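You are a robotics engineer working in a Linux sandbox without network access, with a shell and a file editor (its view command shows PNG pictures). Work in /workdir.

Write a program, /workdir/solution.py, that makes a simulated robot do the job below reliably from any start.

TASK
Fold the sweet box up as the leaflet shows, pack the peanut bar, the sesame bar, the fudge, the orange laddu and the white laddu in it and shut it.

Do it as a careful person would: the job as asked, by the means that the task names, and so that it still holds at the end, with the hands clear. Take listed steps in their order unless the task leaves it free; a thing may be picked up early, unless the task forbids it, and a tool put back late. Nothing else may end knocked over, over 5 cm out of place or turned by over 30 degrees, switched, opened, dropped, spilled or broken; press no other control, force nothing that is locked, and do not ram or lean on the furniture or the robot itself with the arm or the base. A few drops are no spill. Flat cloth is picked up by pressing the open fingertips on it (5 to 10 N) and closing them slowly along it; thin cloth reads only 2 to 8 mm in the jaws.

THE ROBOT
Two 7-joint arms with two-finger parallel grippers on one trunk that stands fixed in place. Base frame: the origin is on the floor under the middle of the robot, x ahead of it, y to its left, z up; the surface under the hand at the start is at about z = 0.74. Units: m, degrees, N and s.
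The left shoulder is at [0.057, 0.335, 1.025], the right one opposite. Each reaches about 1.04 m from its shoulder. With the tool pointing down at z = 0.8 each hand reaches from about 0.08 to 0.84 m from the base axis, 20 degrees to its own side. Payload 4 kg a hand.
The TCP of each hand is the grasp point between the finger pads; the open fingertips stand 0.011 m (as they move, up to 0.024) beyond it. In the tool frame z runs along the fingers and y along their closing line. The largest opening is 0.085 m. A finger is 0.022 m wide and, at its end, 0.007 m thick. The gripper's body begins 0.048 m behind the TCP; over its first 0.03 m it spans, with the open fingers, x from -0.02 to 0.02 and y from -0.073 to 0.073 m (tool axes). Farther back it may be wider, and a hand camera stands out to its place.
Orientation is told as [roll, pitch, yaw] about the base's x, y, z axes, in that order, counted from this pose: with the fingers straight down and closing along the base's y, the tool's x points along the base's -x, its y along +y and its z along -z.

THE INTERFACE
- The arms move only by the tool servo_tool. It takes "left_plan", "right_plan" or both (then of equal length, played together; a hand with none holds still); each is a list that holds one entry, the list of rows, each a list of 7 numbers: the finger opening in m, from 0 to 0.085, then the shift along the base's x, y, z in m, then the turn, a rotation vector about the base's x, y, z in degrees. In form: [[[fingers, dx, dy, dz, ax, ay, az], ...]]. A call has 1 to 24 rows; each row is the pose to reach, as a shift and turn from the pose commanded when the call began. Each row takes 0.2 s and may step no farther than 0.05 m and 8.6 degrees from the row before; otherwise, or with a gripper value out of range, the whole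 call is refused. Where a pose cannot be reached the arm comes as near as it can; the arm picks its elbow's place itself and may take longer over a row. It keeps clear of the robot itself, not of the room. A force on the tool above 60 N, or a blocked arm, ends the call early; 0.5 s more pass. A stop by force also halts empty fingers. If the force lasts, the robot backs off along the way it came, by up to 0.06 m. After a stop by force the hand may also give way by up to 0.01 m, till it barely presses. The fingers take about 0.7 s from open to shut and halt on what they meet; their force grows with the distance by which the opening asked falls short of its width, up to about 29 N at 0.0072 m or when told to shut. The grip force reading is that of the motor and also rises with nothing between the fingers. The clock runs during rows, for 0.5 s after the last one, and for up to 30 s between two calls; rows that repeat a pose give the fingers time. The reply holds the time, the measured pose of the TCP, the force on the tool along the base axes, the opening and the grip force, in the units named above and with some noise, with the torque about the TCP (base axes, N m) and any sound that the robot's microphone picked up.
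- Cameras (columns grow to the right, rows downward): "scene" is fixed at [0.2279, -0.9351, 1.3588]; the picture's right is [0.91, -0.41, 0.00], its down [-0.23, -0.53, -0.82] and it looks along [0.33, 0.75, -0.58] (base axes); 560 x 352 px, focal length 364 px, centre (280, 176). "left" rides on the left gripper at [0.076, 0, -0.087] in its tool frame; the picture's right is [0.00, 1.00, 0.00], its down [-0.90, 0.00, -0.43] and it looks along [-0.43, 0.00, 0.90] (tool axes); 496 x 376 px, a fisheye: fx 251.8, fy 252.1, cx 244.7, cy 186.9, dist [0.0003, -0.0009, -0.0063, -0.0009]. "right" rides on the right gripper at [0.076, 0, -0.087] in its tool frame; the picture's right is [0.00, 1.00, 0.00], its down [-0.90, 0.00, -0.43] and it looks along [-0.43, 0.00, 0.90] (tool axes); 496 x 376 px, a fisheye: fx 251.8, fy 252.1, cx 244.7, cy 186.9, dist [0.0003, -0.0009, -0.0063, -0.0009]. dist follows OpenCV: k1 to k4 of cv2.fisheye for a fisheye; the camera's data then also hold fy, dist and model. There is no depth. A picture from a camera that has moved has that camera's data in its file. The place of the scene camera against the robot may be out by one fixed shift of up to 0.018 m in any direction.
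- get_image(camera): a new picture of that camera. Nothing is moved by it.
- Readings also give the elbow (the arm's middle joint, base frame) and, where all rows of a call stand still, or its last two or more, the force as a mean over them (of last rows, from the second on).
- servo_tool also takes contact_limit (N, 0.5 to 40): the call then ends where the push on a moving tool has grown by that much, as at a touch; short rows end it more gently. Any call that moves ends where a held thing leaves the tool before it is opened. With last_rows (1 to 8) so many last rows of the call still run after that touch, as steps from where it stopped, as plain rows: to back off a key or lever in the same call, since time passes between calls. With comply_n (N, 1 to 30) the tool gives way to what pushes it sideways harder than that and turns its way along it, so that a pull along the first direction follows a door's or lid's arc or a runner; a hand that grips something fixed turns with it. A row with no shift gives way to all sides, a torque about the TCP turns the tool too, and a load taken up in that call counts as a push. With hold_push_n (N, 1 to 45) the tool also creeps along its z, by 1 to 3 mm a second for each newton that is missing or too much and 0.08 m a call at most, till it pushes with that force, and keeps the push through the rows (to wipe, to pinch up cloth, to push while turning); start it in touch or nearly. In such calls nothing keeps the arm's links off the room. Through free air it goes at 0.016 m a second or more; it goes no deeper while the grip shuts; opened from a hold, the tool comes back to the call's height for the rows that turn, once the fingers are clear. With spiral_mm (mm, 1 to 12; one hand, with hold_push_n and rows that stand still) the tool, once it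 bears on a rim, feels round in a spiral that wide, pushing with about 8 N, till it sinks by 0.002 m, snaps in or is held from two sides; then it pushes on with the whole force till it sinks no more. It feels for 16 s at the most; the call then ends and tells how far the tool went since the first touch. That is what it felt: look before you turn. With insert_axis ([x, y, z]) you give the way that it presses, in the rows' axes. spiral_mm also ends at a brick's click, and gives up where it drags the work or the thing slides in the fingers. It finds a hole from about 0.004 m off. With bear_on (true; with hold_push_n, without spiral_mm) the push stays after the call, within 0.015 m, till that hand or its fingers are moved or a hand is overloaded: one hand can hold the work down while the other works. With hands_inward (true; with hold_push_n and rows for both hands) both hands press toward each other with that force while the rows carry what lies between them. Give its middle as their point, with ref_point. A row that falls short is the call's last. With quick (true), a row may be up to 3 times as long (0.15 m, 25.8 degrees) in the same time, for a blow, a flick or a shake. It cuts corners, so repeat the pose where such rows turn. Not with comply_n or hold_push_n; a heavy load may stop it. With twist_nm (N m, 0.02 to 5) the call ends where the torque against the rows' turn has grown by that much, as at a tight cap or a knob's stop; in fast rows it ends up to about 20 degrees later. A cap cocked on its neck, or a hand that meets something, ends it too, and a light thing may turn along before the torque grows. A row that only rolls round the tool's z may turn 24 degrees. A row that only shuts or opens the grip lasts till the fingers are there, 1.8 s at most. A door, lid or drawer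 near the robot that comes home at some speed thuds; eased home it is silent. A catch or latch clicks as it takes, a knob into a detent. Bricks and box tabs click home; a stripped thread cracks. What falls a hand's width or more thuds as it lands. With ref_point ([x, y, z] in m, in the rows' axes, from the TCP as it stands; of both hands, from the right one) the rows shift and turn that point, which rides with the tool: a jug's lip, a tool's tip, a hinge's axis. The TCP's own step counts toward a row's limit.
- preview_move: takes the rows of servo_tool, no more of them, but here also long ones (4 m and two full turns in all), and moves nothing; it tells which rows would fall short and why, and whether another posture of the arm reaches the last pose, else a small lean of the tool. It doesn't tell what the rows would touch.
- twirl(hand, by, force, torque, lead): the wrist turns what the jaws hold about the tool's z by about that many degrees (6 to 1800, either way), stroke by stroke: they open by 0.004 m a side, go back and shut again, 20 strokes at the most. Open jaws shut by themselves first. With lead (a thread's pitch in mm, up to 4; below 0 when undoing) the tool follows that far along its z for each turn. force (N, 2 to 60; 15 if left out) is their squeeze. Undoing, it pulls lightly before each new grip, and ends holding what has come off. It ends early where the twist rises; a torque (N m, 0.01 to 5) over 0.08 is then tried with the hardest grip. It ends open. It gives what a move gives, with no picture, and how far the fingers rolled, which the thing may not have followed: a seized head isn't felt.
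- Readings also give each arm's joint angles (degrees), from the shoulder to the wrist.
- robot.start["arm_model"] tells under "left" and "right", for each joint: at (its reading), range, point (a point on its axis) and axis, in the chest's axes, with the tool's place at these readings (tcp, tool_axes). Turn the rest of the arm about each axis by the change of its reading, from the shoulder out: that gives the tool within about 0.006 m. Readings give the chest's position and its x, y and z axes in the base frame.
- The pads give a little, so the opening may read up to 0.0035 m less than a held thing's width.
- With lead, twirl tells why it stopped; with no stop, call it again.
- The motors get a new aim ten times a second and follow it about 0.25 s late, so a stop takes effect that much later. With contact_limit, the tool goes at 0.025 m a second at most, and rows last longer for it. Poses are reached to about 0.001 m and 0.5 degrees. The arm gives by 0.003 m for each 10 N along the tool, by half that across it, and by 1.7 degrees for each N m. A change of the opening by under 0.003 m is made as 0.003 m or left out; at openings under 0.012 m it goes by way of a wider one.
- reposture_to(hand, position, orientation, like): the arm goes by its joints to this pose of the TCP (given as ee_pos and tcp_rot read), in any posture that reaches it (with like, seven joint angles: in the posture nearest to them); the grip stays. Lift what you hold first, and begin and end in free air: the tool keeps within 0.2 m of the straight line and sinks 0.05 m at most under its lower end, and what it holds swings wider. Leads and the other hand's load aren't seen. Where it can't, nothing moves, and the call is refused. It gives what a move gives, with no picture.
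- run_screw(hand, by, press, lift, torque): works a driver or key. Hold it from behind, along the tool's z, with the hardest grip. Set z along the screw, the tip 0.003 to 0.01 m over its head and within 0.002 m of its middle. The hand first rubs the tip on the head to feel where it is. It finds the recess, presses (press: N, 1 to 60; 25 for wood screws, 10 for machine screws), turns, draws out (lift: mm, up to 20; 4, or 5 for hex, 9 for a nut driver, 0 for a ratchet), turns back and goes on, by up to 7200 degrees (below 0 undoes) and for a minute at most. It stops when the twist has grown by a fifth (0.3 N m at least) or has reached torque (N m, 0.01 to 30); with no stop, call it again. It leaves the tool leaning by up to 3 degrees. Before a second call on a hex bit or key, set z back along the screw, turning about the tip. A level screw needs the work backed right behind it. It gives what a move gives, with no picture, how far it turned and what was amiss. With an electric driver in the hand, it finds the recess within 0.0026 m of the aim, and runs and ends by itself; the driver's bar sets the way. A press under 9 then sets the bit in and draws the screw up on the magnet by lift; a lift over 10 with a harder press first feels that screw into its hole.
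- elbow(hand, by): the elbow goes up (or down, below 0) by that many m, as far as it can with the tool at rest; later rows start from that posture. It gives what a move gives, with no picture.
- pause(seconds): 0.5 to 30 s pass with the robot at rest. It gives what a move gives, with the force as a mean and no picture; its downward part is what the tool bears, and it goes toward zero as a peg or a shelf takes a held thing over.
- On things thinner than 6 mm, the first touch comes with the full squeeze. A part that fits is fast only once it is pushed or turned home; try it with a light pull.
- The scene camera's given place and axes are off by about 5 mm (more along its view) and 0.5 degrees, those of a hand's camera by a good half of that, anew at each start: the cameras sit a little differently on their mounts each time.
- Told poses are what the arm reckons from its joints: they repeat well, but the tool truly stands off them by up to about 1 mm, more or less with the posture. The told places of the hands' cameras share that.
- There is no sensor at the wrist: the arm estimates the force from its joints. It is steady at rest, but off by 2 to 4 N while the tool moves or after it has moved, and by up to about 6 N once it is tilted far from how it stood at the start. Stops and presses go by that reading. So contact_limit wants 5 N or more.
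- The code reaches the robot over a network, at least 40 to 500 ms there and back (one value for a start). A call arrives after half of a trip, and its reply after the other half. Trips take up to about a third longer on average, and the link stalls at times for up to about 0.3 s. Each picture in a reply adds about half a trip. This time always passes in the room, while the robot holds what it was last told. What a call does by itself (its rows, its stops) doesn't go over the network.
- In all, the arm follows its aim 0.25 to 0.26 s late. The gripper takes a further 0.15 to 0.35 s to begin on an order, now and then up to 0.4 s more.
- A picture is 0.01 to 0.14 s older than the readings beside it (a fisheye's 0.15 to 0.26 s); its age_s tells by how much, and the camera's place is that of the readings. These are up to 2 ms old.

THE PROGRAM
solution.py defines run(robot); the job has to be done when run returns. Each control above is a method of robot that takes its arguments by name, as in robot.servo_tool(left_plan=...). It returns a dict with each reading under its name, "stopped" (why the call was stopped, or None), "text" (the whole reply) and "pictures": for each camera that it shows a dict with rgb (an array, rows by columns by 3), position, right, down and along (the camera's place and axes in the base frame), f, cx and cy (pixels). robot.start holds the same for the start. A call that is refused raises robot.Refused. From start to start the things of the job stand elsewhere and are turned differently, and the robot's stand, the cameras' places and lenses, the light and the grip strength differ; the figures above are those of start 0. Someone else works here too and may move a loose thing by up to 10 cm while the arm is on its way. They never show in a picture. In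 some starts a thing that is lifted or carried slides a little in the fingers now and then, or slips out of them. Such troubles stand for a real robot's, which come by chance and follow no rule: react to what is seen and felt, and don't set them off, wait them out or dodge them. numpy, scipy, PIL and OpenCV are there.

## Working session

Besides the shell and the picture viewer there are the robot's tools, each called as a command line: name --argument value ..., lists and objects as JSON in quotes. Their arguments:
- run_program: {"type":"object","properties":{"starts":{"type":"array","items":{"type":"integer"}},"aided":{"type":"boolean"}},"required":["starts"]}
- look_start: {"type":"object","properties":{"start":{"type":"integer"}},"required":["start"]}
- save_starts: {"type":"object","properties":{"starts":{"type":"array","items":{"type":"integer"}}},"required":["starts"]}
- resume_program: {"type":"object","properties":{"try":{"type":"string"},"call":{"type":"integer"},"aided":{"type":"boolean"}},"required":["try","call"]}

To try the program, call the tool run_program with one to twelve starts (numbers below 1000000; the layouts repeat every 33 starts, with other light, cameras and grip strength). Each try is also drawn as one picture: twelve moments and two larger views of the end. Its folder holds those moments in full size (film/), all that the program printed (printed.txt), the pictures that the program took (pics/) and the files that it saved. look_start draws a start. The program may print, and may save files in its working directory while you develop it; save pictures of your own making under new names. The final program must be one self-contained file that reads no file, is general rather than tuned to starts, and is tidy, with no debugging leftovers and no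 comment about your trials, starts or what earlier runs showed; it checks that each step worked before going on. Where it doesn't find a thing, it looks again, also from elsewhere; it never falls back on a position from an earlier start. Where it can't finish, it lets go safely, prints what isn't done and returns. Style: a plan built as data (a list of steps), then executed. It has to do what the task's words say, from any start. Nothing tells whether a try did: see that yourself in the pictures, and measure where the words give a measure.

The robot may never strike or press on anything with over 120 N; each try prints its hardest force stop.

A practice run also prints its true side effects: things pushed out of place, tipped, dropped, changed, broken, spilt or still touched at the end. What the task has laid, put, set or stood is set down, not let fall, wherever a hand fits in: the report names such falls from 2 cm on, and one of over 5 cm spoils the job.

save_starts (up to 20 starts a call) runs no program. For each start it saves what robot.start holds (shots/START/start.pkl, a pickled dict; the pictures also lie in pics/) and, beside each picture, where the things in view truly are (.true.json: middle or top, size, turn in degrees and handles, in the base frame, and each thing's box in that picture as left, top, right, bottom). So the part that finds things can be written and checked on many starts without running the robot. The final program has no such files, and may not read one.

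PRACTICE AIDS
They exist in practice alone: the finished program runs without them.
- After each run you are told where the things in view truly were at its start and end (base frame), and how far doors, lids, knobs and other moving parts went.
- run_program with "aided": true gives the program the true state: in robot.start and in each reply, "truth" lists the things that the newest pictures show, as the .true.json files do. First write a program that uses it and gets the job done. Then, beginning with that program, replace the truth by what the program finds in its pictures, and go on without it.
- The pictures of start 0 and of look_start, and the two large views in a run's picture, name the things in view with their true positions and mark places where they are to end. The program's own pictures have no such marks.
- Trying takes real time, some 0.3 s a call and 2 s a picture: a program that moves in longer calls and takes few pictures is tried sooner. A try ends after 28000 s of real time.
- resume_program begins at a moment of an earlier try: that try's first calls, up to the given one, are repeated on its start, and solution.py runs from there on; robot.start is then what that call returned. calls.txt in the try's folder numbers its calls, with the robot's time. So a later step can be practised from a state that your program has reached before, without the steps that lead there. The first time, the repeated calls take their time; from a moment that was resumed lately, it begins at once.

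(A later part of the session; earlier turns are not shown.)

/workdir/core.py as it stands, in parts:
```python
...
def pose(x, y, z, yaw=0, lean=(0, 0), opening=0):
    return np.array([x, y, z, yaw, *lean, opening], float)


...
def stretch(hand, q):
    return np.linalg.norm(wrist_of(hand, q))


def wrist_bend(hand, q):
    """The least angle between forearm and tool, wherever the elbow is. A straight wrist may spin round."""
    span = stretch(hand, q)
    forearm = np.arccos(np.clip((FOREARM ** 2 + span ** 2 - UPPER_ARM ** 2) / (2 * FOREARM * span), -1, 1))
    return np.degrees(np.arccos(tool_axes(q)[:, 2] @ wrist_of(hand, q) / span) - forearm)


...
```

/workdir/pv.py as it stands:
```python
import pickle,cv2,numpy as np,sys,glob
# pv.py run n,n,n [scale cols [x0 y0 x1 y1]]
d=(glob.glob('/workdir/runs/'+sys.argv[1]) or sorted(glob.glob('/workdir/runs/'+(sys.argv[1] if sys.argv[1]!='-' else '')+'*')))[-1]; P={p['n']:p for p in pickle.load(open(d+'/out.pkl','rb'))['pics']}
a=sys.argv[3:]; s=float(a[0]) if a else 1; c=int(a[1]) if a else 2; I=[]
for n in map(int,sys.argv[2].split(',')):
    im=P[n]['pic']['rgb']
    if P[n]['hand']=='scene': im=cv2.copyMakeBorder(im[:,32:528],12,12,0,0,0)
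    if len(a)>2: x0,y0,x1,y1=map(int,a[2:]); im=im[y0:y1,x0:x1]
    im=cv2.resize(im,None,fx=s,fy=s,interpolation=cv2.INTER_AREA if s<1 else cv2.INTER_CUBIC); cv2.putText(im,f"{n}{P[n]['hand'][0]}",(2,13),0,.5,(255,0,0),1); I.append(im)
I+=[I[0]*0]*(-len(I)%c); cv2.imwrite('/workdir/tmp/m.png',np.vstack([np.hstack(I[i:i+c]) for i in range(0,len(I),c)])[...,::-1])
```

View /workdir/tmp/m.png

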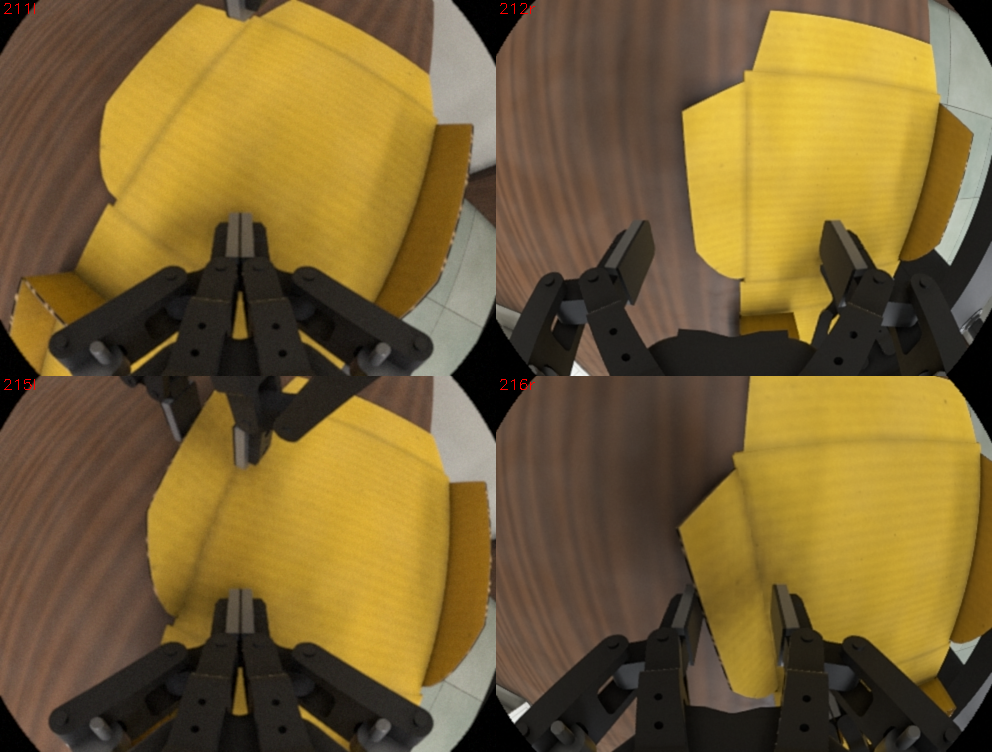

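```bash
cd /workdir && grep -E "^  19[2-6] |^ V19[4-8]" runs/060_start2/log.txt | cut -c1-170; grep -E "^  (3[4-8]) |^ V3" runs/062_start2/log.txt | cut -c1-170; grep -E "^  18[5-8] " runs/058_start25/log.txt | cut -c1-200;  grep -E "^  5[1-6] |^ V5[0-5]" runs/060_start2/log.txt | cut -c1-170; cat runs/063_start2/printed.txt | head -5; ls runs/062_start2
```

```text
  192 hold:15 t380 L11,-182,10 fl(-1 2 22)
 V194 201 0.70 at [ 500.5 -102.6 0.3] err [-0.1 -0. 0. ]
  195 fold_up:12 t385 R-101,-270,-7 *box-73,-26,26
  196 fold_up:13 t388 R-67,-270,21
 V198 20 0.08 at [ 520.8 -100.4 -1.1] err [ 93.6 28.2 -27.3] nwi=75/1
 V198 44 0.18 at [556.8 -93.4 -6.9] err [129.6 35.2 -33.1] nwi=-8/1
 V34 290 0.75 at [699.6 42.7 -33.9] err [0.6 0.8 0.2]
  35 lay_straight:12 t85 L-0,60,11 R0,-230,11
  36 lay_straight:18 t86 L1,60,3 fl(-3 -2 11) R-0,-230,2 fr(-2 -5 14)
  37 lay_straight:19 t89 L-21,-31,4 R39,-311,3 *box-49,-62,9
  185 fold_up:23 t276 fl(-6 3 23) R38,-257,5 w36.8 g2 fr(1 -0 9) *fwi172
  186 fold_up:25 t278 fl(-6 4 23) R76,-258,31 *fwi89
  187 fold_up:26 t279 R78,-258,78
 V51 177 0.54 at [ 514. -200.1 -0.5] err [ 0.6 2.3 -0.2]
 V51 182 0.55 at [ 514. -200.1 -0.5] err [ 0.6 2.3 -0.2]
  52 fold_up:12 t107 fl(-2 3 24) R-116,-32,-7
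  53 fold_up:13 t111 fl(0 1 22) R-74,-33,30 w36.8 g1 *ns87 *box2,-3,2
 V55 90 0.45 at [ 516.8 -204.2 1.1] err [ 0.6 -0.8 0. ] ns=87/87
 V55 90 0.44 at [ 516.8 -204.2 1.1] err [ 0.6 -0.8 0. ]
calls.txt
film
film.png
joints.txt
log.txt
out.pkl
pics
printed.txt
solution.py
states.pkl
```

```bash
cd /workdir && cat > tmp/fw.py <<'E'
import glob,re,sys
for d in sorted(glob.glob('runs/0[456]*')):
    try: L=open(d+'/log.txt').read().split('\n')
    except: continue
    A={}; st=0; out=''
    for l in L:
        m=re.match(r'== (\d+) (.*)',l)
        if m:
            st=m[2]
            if st.startswith('fold the front'): out+=' '.join(f"{k}{A.get(k)}" for k in ('ns','fs','nfe','ffe'))
        for k,v in re.findall(r'\*([a-z]+)(-?\d+)',l): A[k]=v
        if str(st).startswith('fold the front') and re.match(r'  \d+ prise:(2[1-3])',l) and '*fw' in l+'*fw'*('*wt' in l) and out.count('|')<1:
            out+=' | '+' '.join(f"{k}{A.get(k)}" for k in ('ns','fs','nfe','ffe','fw','wt','iw'))+' '+' '.join(re.findall(r'f[lr]\([^)]*\)',l))
    if '|' in out: print(d[5:],out)
E
python3 tmp/fw.py; ./lg 062_start25 8 9 -v | cut -c1-190 | head -30
```

```text
040_start19 ns80 fs82 nfe66 ffe66 | ns83 fs82 nfe105 ffe66 fw1 wt18 iw22 fl(3 14 16) fr(-3 -17 8)
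041_start19 nsNone fsNone nfeNone ffeNone | ns80 fs77 nfe88 ffe88 fw82 wt6 iw5 fl(1 3 1)
058_start25 ns80 fs82 nfe66 ffe66 | ns80 fs76 nfe88 ffe87 fw80 wt10 iw3 fl(-1 3 2)
058_start28 ns86 fs82 nfe-38 ffe66 | ns86 fs77 nfe-46 ffe87 fw82 wt6 iw5 
058_start5 ns79 fs84 nfe67 ffe67 | ns79 fs78 nfe88 ffe88 fw82 wt6 iw5 
058_start7 ns81 fs82 nfe68 ffe68 | ns81 fs78 nfe88 ffe88 fw83 wt6 iw5 fl(3 3 -2)
060_start2 ns82 fs85 nfe69 ffe68 | ns82 fs75 nfe88 ffe87 fw82 wt11 iw5 fr(1 -2 3)
060_start25 ns80 fs82 nfe68 ffe69 | ns80 fs79 nfe88 ffe87 fw80 wt10 iw5 fl(0 3 -1) fr(-3 -1 0)
060_start28 ns81 fs82 nfe68 ffe68 | ns81 fs78 nfe88 ffe87 fw79 wt13 iw5 
060_start7 ns80 fs82 nfe67 ffe68 | ns80 fs79 nfe88 ffe88 fw82 wt7 iw5 
062_start0 ns81 fs83 nfe67 ffe66 | ns81 fs79 nfe67 ffe66 fw-4 wtNone iwNone fl(-1 5 2) fr(1 -4 -1)
062_start2 ns82 fs84 nfe68 ffe68 | ns82 fs84 nfe68 ffe68 fw-6 wtNone iwNone fl(-1 4 1)
062_start25 ns80 fs82 nfe66 ffe66 | ns80 fs85 nfe66 ffe66 fw-4 wtNone iw3 fl(-3 5 3) fr(-2 -3 1)
062_start28 ns80 fs83 nfe67 ffe67 | ns80 fs87 nfe67 ffe67 fw-5 wtNone iwNone fl(0 5 3) fr(2 -2 -3)
03/11:10
## 062_start25
!J 3 right -26 54 -33 67 29 66 173
== 8 fold the front wall up (call 89, t 124)
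90 prise:14 L57,174,90 R65,-11,90
91 prise:14 L50,192,83 R93,10,84
V93 196 0.73 at [ 561.1 -183.7 -10.2] err [ 0.1 0.7 -0.3] nfe=80/66 fs=87/81 fbe=5/-33
94 prise:16 R92,10,25 w2.9 g26 *fs87
95 prise:20 L50,192,83 R89,10,54 w2.9 g26 fr(-3 -1 1) *fs82
96 prise:21 L51,174,13 w50.8 g1 fl(-3 5 3) fr(-2 -3 1) *fw-4 *iw3 *bw-3 *fs85
97 prise:22 L50,88,88 w50.4 g1 R92,18,25 w3.2 g26 fr(-2 -4 3) *fw40 *wt75 *iw7 *bw0 *ns75 *nfe70 *ffe83 *box0,7,1
98 prise:23 L50,178,94 R92,10,25 w2.9 g26 *fw16 *wt40 *iw1 *nfe66 *ffe72 *box0,0,0
99 prise:25 L51,178,94 R93,11,85 *fs82 *ffe66 *box0,-1,0
V101 119 0.40 at [ 581.9 -184.2 0. ] err [ 0.1 0.2 -0.1] fw=40/14 ns=81/75 nfe=80/66 fs=87/82 fbe=5/-33
V101 120 0.40 at [ 583.3 -185.1 -0.7] err [ 1.5 -0.7 -0.8] fw=39/14 nfe=80/66 fbe=5/-33
XX 101 fold the front wall up: the box isn't where it was
103 let_go:5 L48,192,164 R95,-11,151 fr(-3 1 1)
104 find_box:6 L-68,129,169 R-66,-171,169
V106 424 0.84 at [ 583. -183.9 -0.1] err [ 1.1 0.6 -0.2] fw=43/14 ns=74/75 nfe=87/66 ffe=87 fbe=-32
107 prise:14 L51,192,83 R94,10,84
V109 168 0.55 at [ 583.4 -183.8 -0.6] err [ 1.6 0.6 -0.8] fw=39/14 nfe=87/66 ffe=87/66
V109 163 0.56 at [ 583.1 -185.5 -0.7] err [ 1.3 -1.1 -0.9] fw=38/14 nfe=86/66 ffe=87/66
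110 prise:16 R93,9,25 w2.9 g25 fr(-3 1 2) *fs85
111 prise:20 L50,192,83 R90,10,55 w2.9 g26 *fs80
112 prise:21 L51,171,13 fl(-2 3 2) *fw-7 *wt30
113 prise:22 L51,86,88 R93,19,25 w2.9 g26 *fw2 *wt40 *fs85 *box-1,11,0
114 prise:23 L51,178,95 R93,10,25 w2.9 g26 *box0,3,0
115 prise:25 L50,178,94 R93,10,85 *fs82
V117 152 0.49 at [ 583.8 -181.3 -0.7] err [ 2. 1.5 -0.7] fw=23/2 nfe=86/66 ffe=87/66
V117 143 0.54 at [ 582.8 -189.6 -0.6] err [ 1. -6.8 -0.6] fw=21/2 nfe=86/66 ffe=87/66
```

```bash
cd /workdir && for r in 062_start0 062_start2 062_start28 060_start25 058_start5; do echo $r; awk '/^== 8/{p=1} /^== 10/{p=0} p' runs/$r/log.txt | grep -E "prise:2[0-3]|roll_" | head -7 | cut -c1-170; done; grep -n -A2 '"front wall": Edge' runs/060_start25/solution.py runs/058_start5/solution.py | cut -c1-170; grep -n -A2 '^LONG' runs/060_start25/solution.py | cut -c1-170
```

```text
062_start0
  106 prise:20 t151 L50,192,83 R92,10,54 w2.9 g24 *fs79
  107 prise:21 t153 L50,174,13 w50.8 g2 fl(-1 5 2) fr(1 -4 -1) *fw-4 *box1,-5,0
  108 prise:22 t156 L50,86,88 R95,19,25 w3.2 g24 *fw78 *wt17 *iw5 *ns74 *nfe86 *fs82 *ffe87 *box0,8,0
  109 prise:23 t158 L50,178,94 R94,10,25 w2.9 g24 *fw36 *wt11 *iw1 *nfe67 *ffe75 *box-0,-1,-0
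  120 roll_over:6 t177 L-0,130,77 fr(-1 -1 25) *fw76 *wt18 *iw6 *nfe85 *ffe87
  121 roll_over:8 t181 L-0,86,50 w63.5 g3 fl(-1 0 6) fr(-1 1 25) *fw92 *wt56 *iw19 *ns81 *nfe106 *ffe101
  122 roll_over:9 t183 L0,87,28 w18.4 g4 fl(0 -2 8) fr(-0 1 25) *wt97 *iw61 *ns90 *nfe90 *fs90 *ffe90
062_start2
  129 prise:20 t256 L51,193,83 R92,10,55 w2.8 g26
  130 prise:21 t258 L51,174,12 w50.4 g2 fl(-1 4 1) *fw-6 *box2,-4,-0
  131 prise:22 t262 L51,88,87 R95,18,25 w3.2 g26 *fw75 *wt22 *iw5 *ns75 *nfe85 *ffe88 *box1,7,1
  132 prise:23 t264 L51,179,94 R94,10,24 w2.8 g26 fr(2 -0 3) *fw34 *wt14 *iw1 *nfe68 *ffe79 *box1,-1,0
  142 roll_over:6 t286 L1,131,76 fr(1 0 21) *fw73 *wt25 *iw6 *nfe84 *ffe86
  143 roll_over:8 t290 L1,87,50 w62.8 g2 fl(-2 1 6) fr(1 1 21) *fw92 *wt58 *iw19 *ns82 *nfe105 *ffe103
  144 roll_over:9 t294 L0,87,23 w20.0 g5 fr(-1 -1 3) *fw89 *wt96 *iw64 *ns90 *nfe90 *fs90 *ffe90
062_start28
  94 prise:20 t156 L50,192,84 R90,11,55 w3.2 g24 fr(3 2 -3) *fs84
  95 prise:21 t158 L51,175,13 w49.9 g1 fl(0 5 3) fr(2 -2 -3) *fw-5 *fs87
  96 prise:22 t161 L50,85,88 fl(-1 1 3) R93,20,25 w2.9 g25 *fw3 *wt36 *box1,10,-0
  97 prise:23 t164 L50,178,95 R92,11,24 w2.9 g23 *box-0,1,-0
  110 prise:20 t185 L50,192,84 R92,11,55 w2.9 g23 fr(-1 1 -3)
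  111 prise:21 t187 L50,172,14 fl(-1 2 3) fr(2 -1 -4) *fw-6 *wt27
  112 prise:22 t190 L50,87,89 w49.2 g1 fl(0 3 2) R95,19,25 w3.2 g24 fr(0 -2 -3) *fw49 *wt70 *iw9 *ns74 *nfe74 *ffe82 *box0,15,0
060_start25
  97 prise:20 t143 L-62,174,13 w51.6 g2 fl(0 7 3) fr(-3 -5 -1) *fw-5 *box-1,-4,0
  98 prise:21 t146 L-63,87,85 fl(0 3 -1) R-95,19,25 w3.2 g26 fr(-3 -1 0) *fw80 *wt10 *iw5 *nfe88 *fs79 *ffe87 *box0,8,-0
  99 prise:22 t149 L-62,178,95 R-96,10,25 w2.9 g26 *fw36 *wt5 *iw1 *nfe75 *ffe72 *box-1,-1,0
  110 roll_in:7 t167 L-0,135,97 fl(-1 3 1) fr(-1 -0 24) *fw85 *wt9 *iw5 *ns77 *nfe88 *ffe88
  111 roll_in:8 t170 L0,85,65 w61.6 g2 fl(0 0 7) fr(-1 -0 24) *fw91 *wt35 *iw31 *nfe98 *ffe96
  112 roll_in:9 t174 L3,86,36 w32.4 g14 fl(-1 2 16) fr(-1 -0 24) *iw46 *ns80
  113 roll_in:10 t176 L3,87,26 w35.2 g10 fl(-1 3 14) fr(-1 -0 24) *fw89 *wt28 *iw74 *nfe92 *ffe92
058_start5
  110 prise:20 t168 L-61,175,13 w51.2 g2 fl(-1 5 3) fr(-0 -3 -2) *fw-8
  111 prise:21 t171 L-62,86,85 R-96,19,24 w3.1 g31 *fw82 *wt6 *iw5 *nfe88 *fs78 *ffe88
  112 prise:22 t174 L-62,178,94 R-96,10,25 w2.9 g32 *fw38 *wt1 *iw1 *nfe74 *ffe72
  123 roll_in:7 t195 L1,134,97 fr(-1 -0 26) *fw89 *wt5 *iw4 *ns75 *nfe89 *ffe89
  124 roll_in:8 t198 L1,85,66 w60.8 g2 fl(-2 -0 7) fr(-1 0 26) *fw92 *wt54 *iw14 *ns80 *nfe105 *fs81 *ffe103
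  125 roll_in:9 t202 L2,87,51 w21.6 g15 fl(-8 10 34) fr(-0 -0 24) *wt72 *iw36 *ns88 *nfe97 *fs87 *ffe96
  126 roll_in:10 t204 L1,89,15 w20.0 g28 fl(-3 -3 -0) fr(-1 -0 26) *fw89 *wt86 *iw79 *nfe90 *ffe90
runs/060_start25/solution.py:726:    "front wall": Edge("left", 105.9, -62, 180, RIGHT_ON_FLOOR,
runs/060_start25/solution.py-727-                       Prop("near side", pose(-SIDE_X, 10, 25, -270, (0, -20)), -6, 30, LONG)),
runs/060_start25/solution.py-728-    "near wing": Edge("right", 41.2, -270, -270, LEFT_ON_LID, sway=-30),
--
runs/058_start5/solution.py:704:    "front wall": Edge("left", 105.9, -62, 180, RIGHT_ON_FLOOR,
runs/058_start5/solution.py-705-                       Prop("near side", pose(-SIDE_X, 10, 25, -270, (0, -20)), -6, 30, LONG)),
runs/058_start5/solution.py-706-    "near wing": Edge("right", 41.2, -270, -270, LEFT_ON_LID, sway=-30),
711:LONG = Stroke(50, [(-10, 4, 20), (-10, 4, 20), (8, 4, 20)],
712-              [(13, 4, 20), (13, 4, 20), (13, 4, 20), (26, 30, 20), (46, 55, 15), (66, 72, 10), (92, 84, 5)],
713-              [(40, 62, 10), (0, 62, 10), (0, 90, 10)])
```

```bash
cd /workdir && cat > tmp/a.py <<'E'
import sys; sys.path.insert(0,'/workdir')
from core import *
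for x in (478,530,585):
  for off in (74,-74):
    for (y,z) in ((175,12),(125,70)):
        print(x,off,y,*[f"{l}:{wrist_bend('left',pose(x+off,y-200,z,90,l)):.0f}/{stretch('left',pose(x+off,y-200,z,90,l)):.0f}" for l in ((0,20),(0,35),(0,45),(0,55),(0,62),(15,55))])
E
python3 tmp/a.py; cat dry.py | head -60
```

```text
478 74 175 (0, 20):36/549 (0, 35):25/518 (0, 45):22/507 (0, 55):21/505 (0, 62):22/509 (15, 55):46/579
478 74 125 (0, 20):44/580 (0, 35):31/539 (0, 45):24/521 (0, 55):21/510 (0, 62):20/507 (15, 55):45/582
478 -74 175 (0, 20):16/422 (0, 35):2/381 (0, 45):-4/366 (0, 55):-5/363 (0, 62):-3/368 (15, 55):21/436
478 -74 125 (0, 20):27/461 (0, 35):10/409 (0, 45):1/384 (0, 55):-5/369 (0, 62):-6/366 (15, 55):20/440
530 74 175 (0, 20):43/596 (0, 35):34/568 (0, 45):30/558 (0, 55):30/556 (0, 62):31/559 (15, 55):55/630
530 74 125 (0, 20):52/625 (0, 35):39/587 (0, 45):33/570 (0, 55):29/560 (0, 62):29/558 (15, 55):55/633
530 -74 175 (0, 20):23/465 (0, 35):10/428 (0, 45):6/415 (0, 55):5/412 (0, 62):6/417 (15, 55):29/486
530 -74 125 (0, 20):33/501 (0, 35):17/454 (0, 45):9/431 (0, 55):5/418 (0, 62):4/415 (15, 55):29/490
585 74 175 (0, 20):53/647 (0, 35):43/621 (0, 45):40/612 (0, 55):39/610 (0, 62):40/613 (15, 55):68/684
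585 74 125 (0, 20):62/673 (0, 35):48/639 (0, 45):43/623 (0, 55):39/614 (0, 62):39/612 (15, 55):68/687
585 -74 175 (0, 20):30/513 (0, 35):19/480 (0, 45):15/468 (0, 55):14/465 (0, 62):16/470 (15, 55):39/539
585 -74 125 (0, 20):39/546 (0, 35):25/502 (0, 45):18/482 (0, 55):14/470 (0, 62):13/468 (15, 55):38/543
import core,sys,pickle,numpy as np
from core import *
core.require=lambda *a:None
class R: start=pickle.load(open('shots/0/start.pkl','rb')); Refused=KeyError
W={}
def cone(h,q):
    z=tool_axes(q)[:,2]; w=tcp_of(q)-310*z-SHOULDER[h]; d=np.linalg.norm(w)
    return np.degrees(np.arccos(z@w/d)-np.arccos(min(1,(314**2+d*d-421**2)/(628*d))))
def move(a,paths,step=42,carrying=False,**o):
    f=sys._getframe(1)
    while f.f_code.co_name in ('move','go','travel','over'): f=f.f_back
    k=(cur,(x,y) if len(sys.argv)>1 else '',f"{f.f_code.co_name}:{f.f_lineno-f.f_code.co_firstlineno}"); rows=a.rows(paths,step); T[0]+=len(rows)*.2+.9
    w=W.setdefault(k,dict(gap=99,Lmin=999,Lmax=0,Rmin=999,Rmax=0,Lcone=99,Rcone=99,Lturn=0,Rturn=0))
    for r in rows:
        w['gap']=min(w['gap'],gap_between(**{**a.aim,**r}))
        for h,q in r.items():
            H=h[0].upper(); s=stretch(h,q); w[H+'min']=min(w[H+'min'],s); w[H+'max']=max(w[H+'max'],s); w[H+'cone']=min(w[H+'cone'],cone(h,q)); w[H+'turn']|=not wrist_turns(h,q)
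    a.aim.update(rows[-1])
Arms.move=move
for x,y,ahead in eval(sys.argv[1]) if len(sys.argv)>1 else ((478,-200,40),(482,-240,-10),(530,-260,-10),(585,-200,40),(595,-215,-10)):
    j=Job(R); T=[0]; j.arms.measured=lambda h,o=None:j.arms.aim[h]; j.arms.force=lambda h:np.array([0,0,23.])
    def look(*h,unknown=None):
        for n in unknown or ():
            if n in EDGES and j.box.angle[n]==0: j.box.angle[n]=38 if 'front' in n else 15
            if 'ear' in n and j.box.angle[n]==0: j.box.angle[n]=-38
    j.look=look; j.box.place=np.array([x,y,0.]); j.work_place=j.box.place.copy(); j.table_edge=x-108; j.sweets={'fudge':np.array([x,ahead+22,0.])}; j.arms.clicks=2
    j.arms.aim={'left':j.box.to_table(pose(0,60,90,112,(-12,30))),'right':j.box.to_table(pose(0,-230,90,-225))}
    for i,s in list(enumerate(PLAN))[4:]:
        cur=i
        if 'pack' not in s.what and 'check' not in s.what: s.action(j,*s.arguments)
print('time',T)
for k,w in W.items():
    bad={a:round(b) for a,b in w.items() if (a=='gap' and b<9) or ('min' in a and b<262) or ('max' in a and b>720) or ('turn' in a and b) or ('cone' in a and b<12)}
    if bad: print(*k,*[f'{a}={b}' for a,b in bad.items()])
```

```bash
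cd /workdir && python3 - <<'E'
import json,glob,collections
S=collections.defaultdict(collections.Counter)
for f in glob.glob('shots/*/pics/*.true.json'):
    d=json.load(open(f)); d=d if isinstance(d,list) else d.get('things',d)
    for t in d:
        if 'sweet box' not in t['name']: S[t['name']][str(t.get('size'))]+=1
for k,v in S.items(): print(k,dict(v))
E
./lg 062_start0 17 18 -v | grep -v '^!J' | cut -c1-150 | sed -n 4,75p
```

```text
peanut bar {'[0.04, 0.09, 0.02]': 99}
sesame bar {'[0.04, 0.09, 0.02]': 99}
fudge {'[0.044, 0.044, 0.022]': 99}
orange laddu {'[0.041, 0.041, 0.033]': 99}
white laddu {'[0.041, 0.041, 0.033]': 99}
== 17 pack the peanut bar (call 237, t 348)
238 pack:2 L-36,57,85 *box-4,5,1
V240 190 0.68 at [ 469.5 -202.2 -0.4] err [ 1.8 -1.1 -0.3] f=56/45
241 find_again:7 L242,406,90 *bw27
S242 peanut 0.91 e[-1, -1]
243 carry:4 L274,398,44
A244 0.84 [-1.  1.]
245 carry:6 L274,398,8
246 close_on:3 L274,398,8 w39.6 g1
247 close_on:3 L274,398,8 w39.2 g2
248 carry:11 L29,-35,41
249 carry:14 L29,-36,11
250 carry:17 L29,-36,90
A251 0.87 [-2.  0.]
== 18 pack the sesame bar (call 251, t 375)
252 pack:2 L-36,57,86
V254 192 0.71 at [ 469.6 -202.2 -0.4] err [ 1.8 -1. -0.3] f=55/45
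255 find_again:7 L41,484,89
S256 sesame 0.91 e[0, -1]
257 carry:4 L76,479,42
A258 0.91 [-1.  1.]
259 carry:6 L76,479,5
260 close_on:3 L75,479,6 w38.3 g0
!! 260 stopped in row 6 (left hand): the held thing left the tool; the commanded pose is now the measured one
261 close_on:3 L76,478,6 w38.3 g0 R-1,-277,230 w44.8 g0
262 close_on:3 L77,478,6 w38.9 g0
263 close_on:3 L76,479,6 w38.9 g0
264 close_on:3 L76,479,5 w38.3 g0
265 close_on:3 L76,479,5 w38.0 g0
266 carry:11 L-29,-36,41
267 carry:14 L-30,-35,9
268 carry:17 L-31,-36,90
A269
XX 269 pack the sesame bar: the sesame bar hasn't arrived
271 let_go:5 L-31,-36,160 R-1,-280,300
272 find_box:6 L-69,129,169 R-66,-171,168
V274 345 0.96 at [ 468.4 -200.9 -0.1] err [0.7 0.4 0.2] f=43/45 ffe=72
275 pack:2 L-35,56,85
V277 270 0.80 at [ 468. -200.2 -0.1] err [ 0.3 0.9 -0. ] ffe=72/90
278 find_again:7 L-47,-10,90
S279
280 find_sweets:5 L44,390,219
S281 sesame 0.90 e[0, 0] fudge 0.96 e[0, 0] orange 0.88 e[0, 2] white 0.99 e[-2, 1]
282 find_sweets:5 L234,391,219
S283 sesame 0.90 e[0, 0] fudge 0.96 e[0, 0] orange 0.88 e[0, 2] white 0.99 e[-2, 1]
284 find_again:7 L47,481,90
S285 sesame 0.86 e[0, -1]
286 carry:4 L80,476,41
A287 0.88 [-1.  1.]
288 carry:6 L80,476,6
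289 close_on:3 L80,476,5 w39.2 g0
290 close_on:3 L80,476,6 w38.9 g0
291 close_on:3 L80,476,5 w39.2 g0
292 close_on:3 L80,476,5 w38.9 g0
293 close_on:3 L80,476,5 w38.0 g0
!G 294 gap -19
294 carry:11 L-30,-36,39
!G 295 gap -4
295 carry:14 L-30,-36,9
!G 296 gap -22
296 carry:17 L-30,-36,90
A297
XX 297 pack the sesame bar: the sesame bar hasn't arrived
!G 299 gap -12
299 let_go:5 L-29,-35,159 R-95,-172,232
XX FAILED
```

```bash
cd /workdir && python3 pv.py 062_start0 244,256,258,287 1 2; grep -E "^(245|259|260|265|288) " runs/062_start0/joints.txt; python3 - <<'E'
import pickle
o=pickle.load(open('runs/062_start0/out.pkl','rb'))
for p in o['pics']:
    if p['n'] in (256,258,281,287): print(p['n'],[ {k:t[k] for k in t if k in('centre','turn','yaw','size')} for t in p['truth'] if 'sesame' in t['name']])
E
```

```text
245 carry l [-4, 64, -31, 61, 31, 50, 4] [746, 194, 8, 150, -11, 6]
259 carry l [-22, 56, -48, 96, 52, 52, 61] [549, 276, 5, 72, 0, 0]
260 close_on l [-22, 56, -48, 96, 51, 53, 61] [548, 276, 6, 72, 0, 0]
265 close_on l [-22, 56, -48, 95, 51, 53, 61] [549, 276, 5, 72, 0, 0]
288 carry l [-23, 58, -51, 95, 54, 55, 59] [549, 276, 6, 72, 0, 0]
256 [{'centre': [0.549, 0.277, 0.75], 'size': [0.04, 0.09, 0.02], 'yaw': 161.0}]
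258 [{'centre': [0.549, 0.277, 0.75], 'size': [0.04, 0.09, 0.02], 'yaw': 161.0}]
281 [{'centre': [0.549, 0.277, 0.75], 'size': [0.04, 0.09, 0.02], 'yaw': 162.0}]
287 [{'centre': [0.549, 0.277, 0.75], 'size': [0.04, 0.09, 0.02], 'yaw': 162.0}]
```

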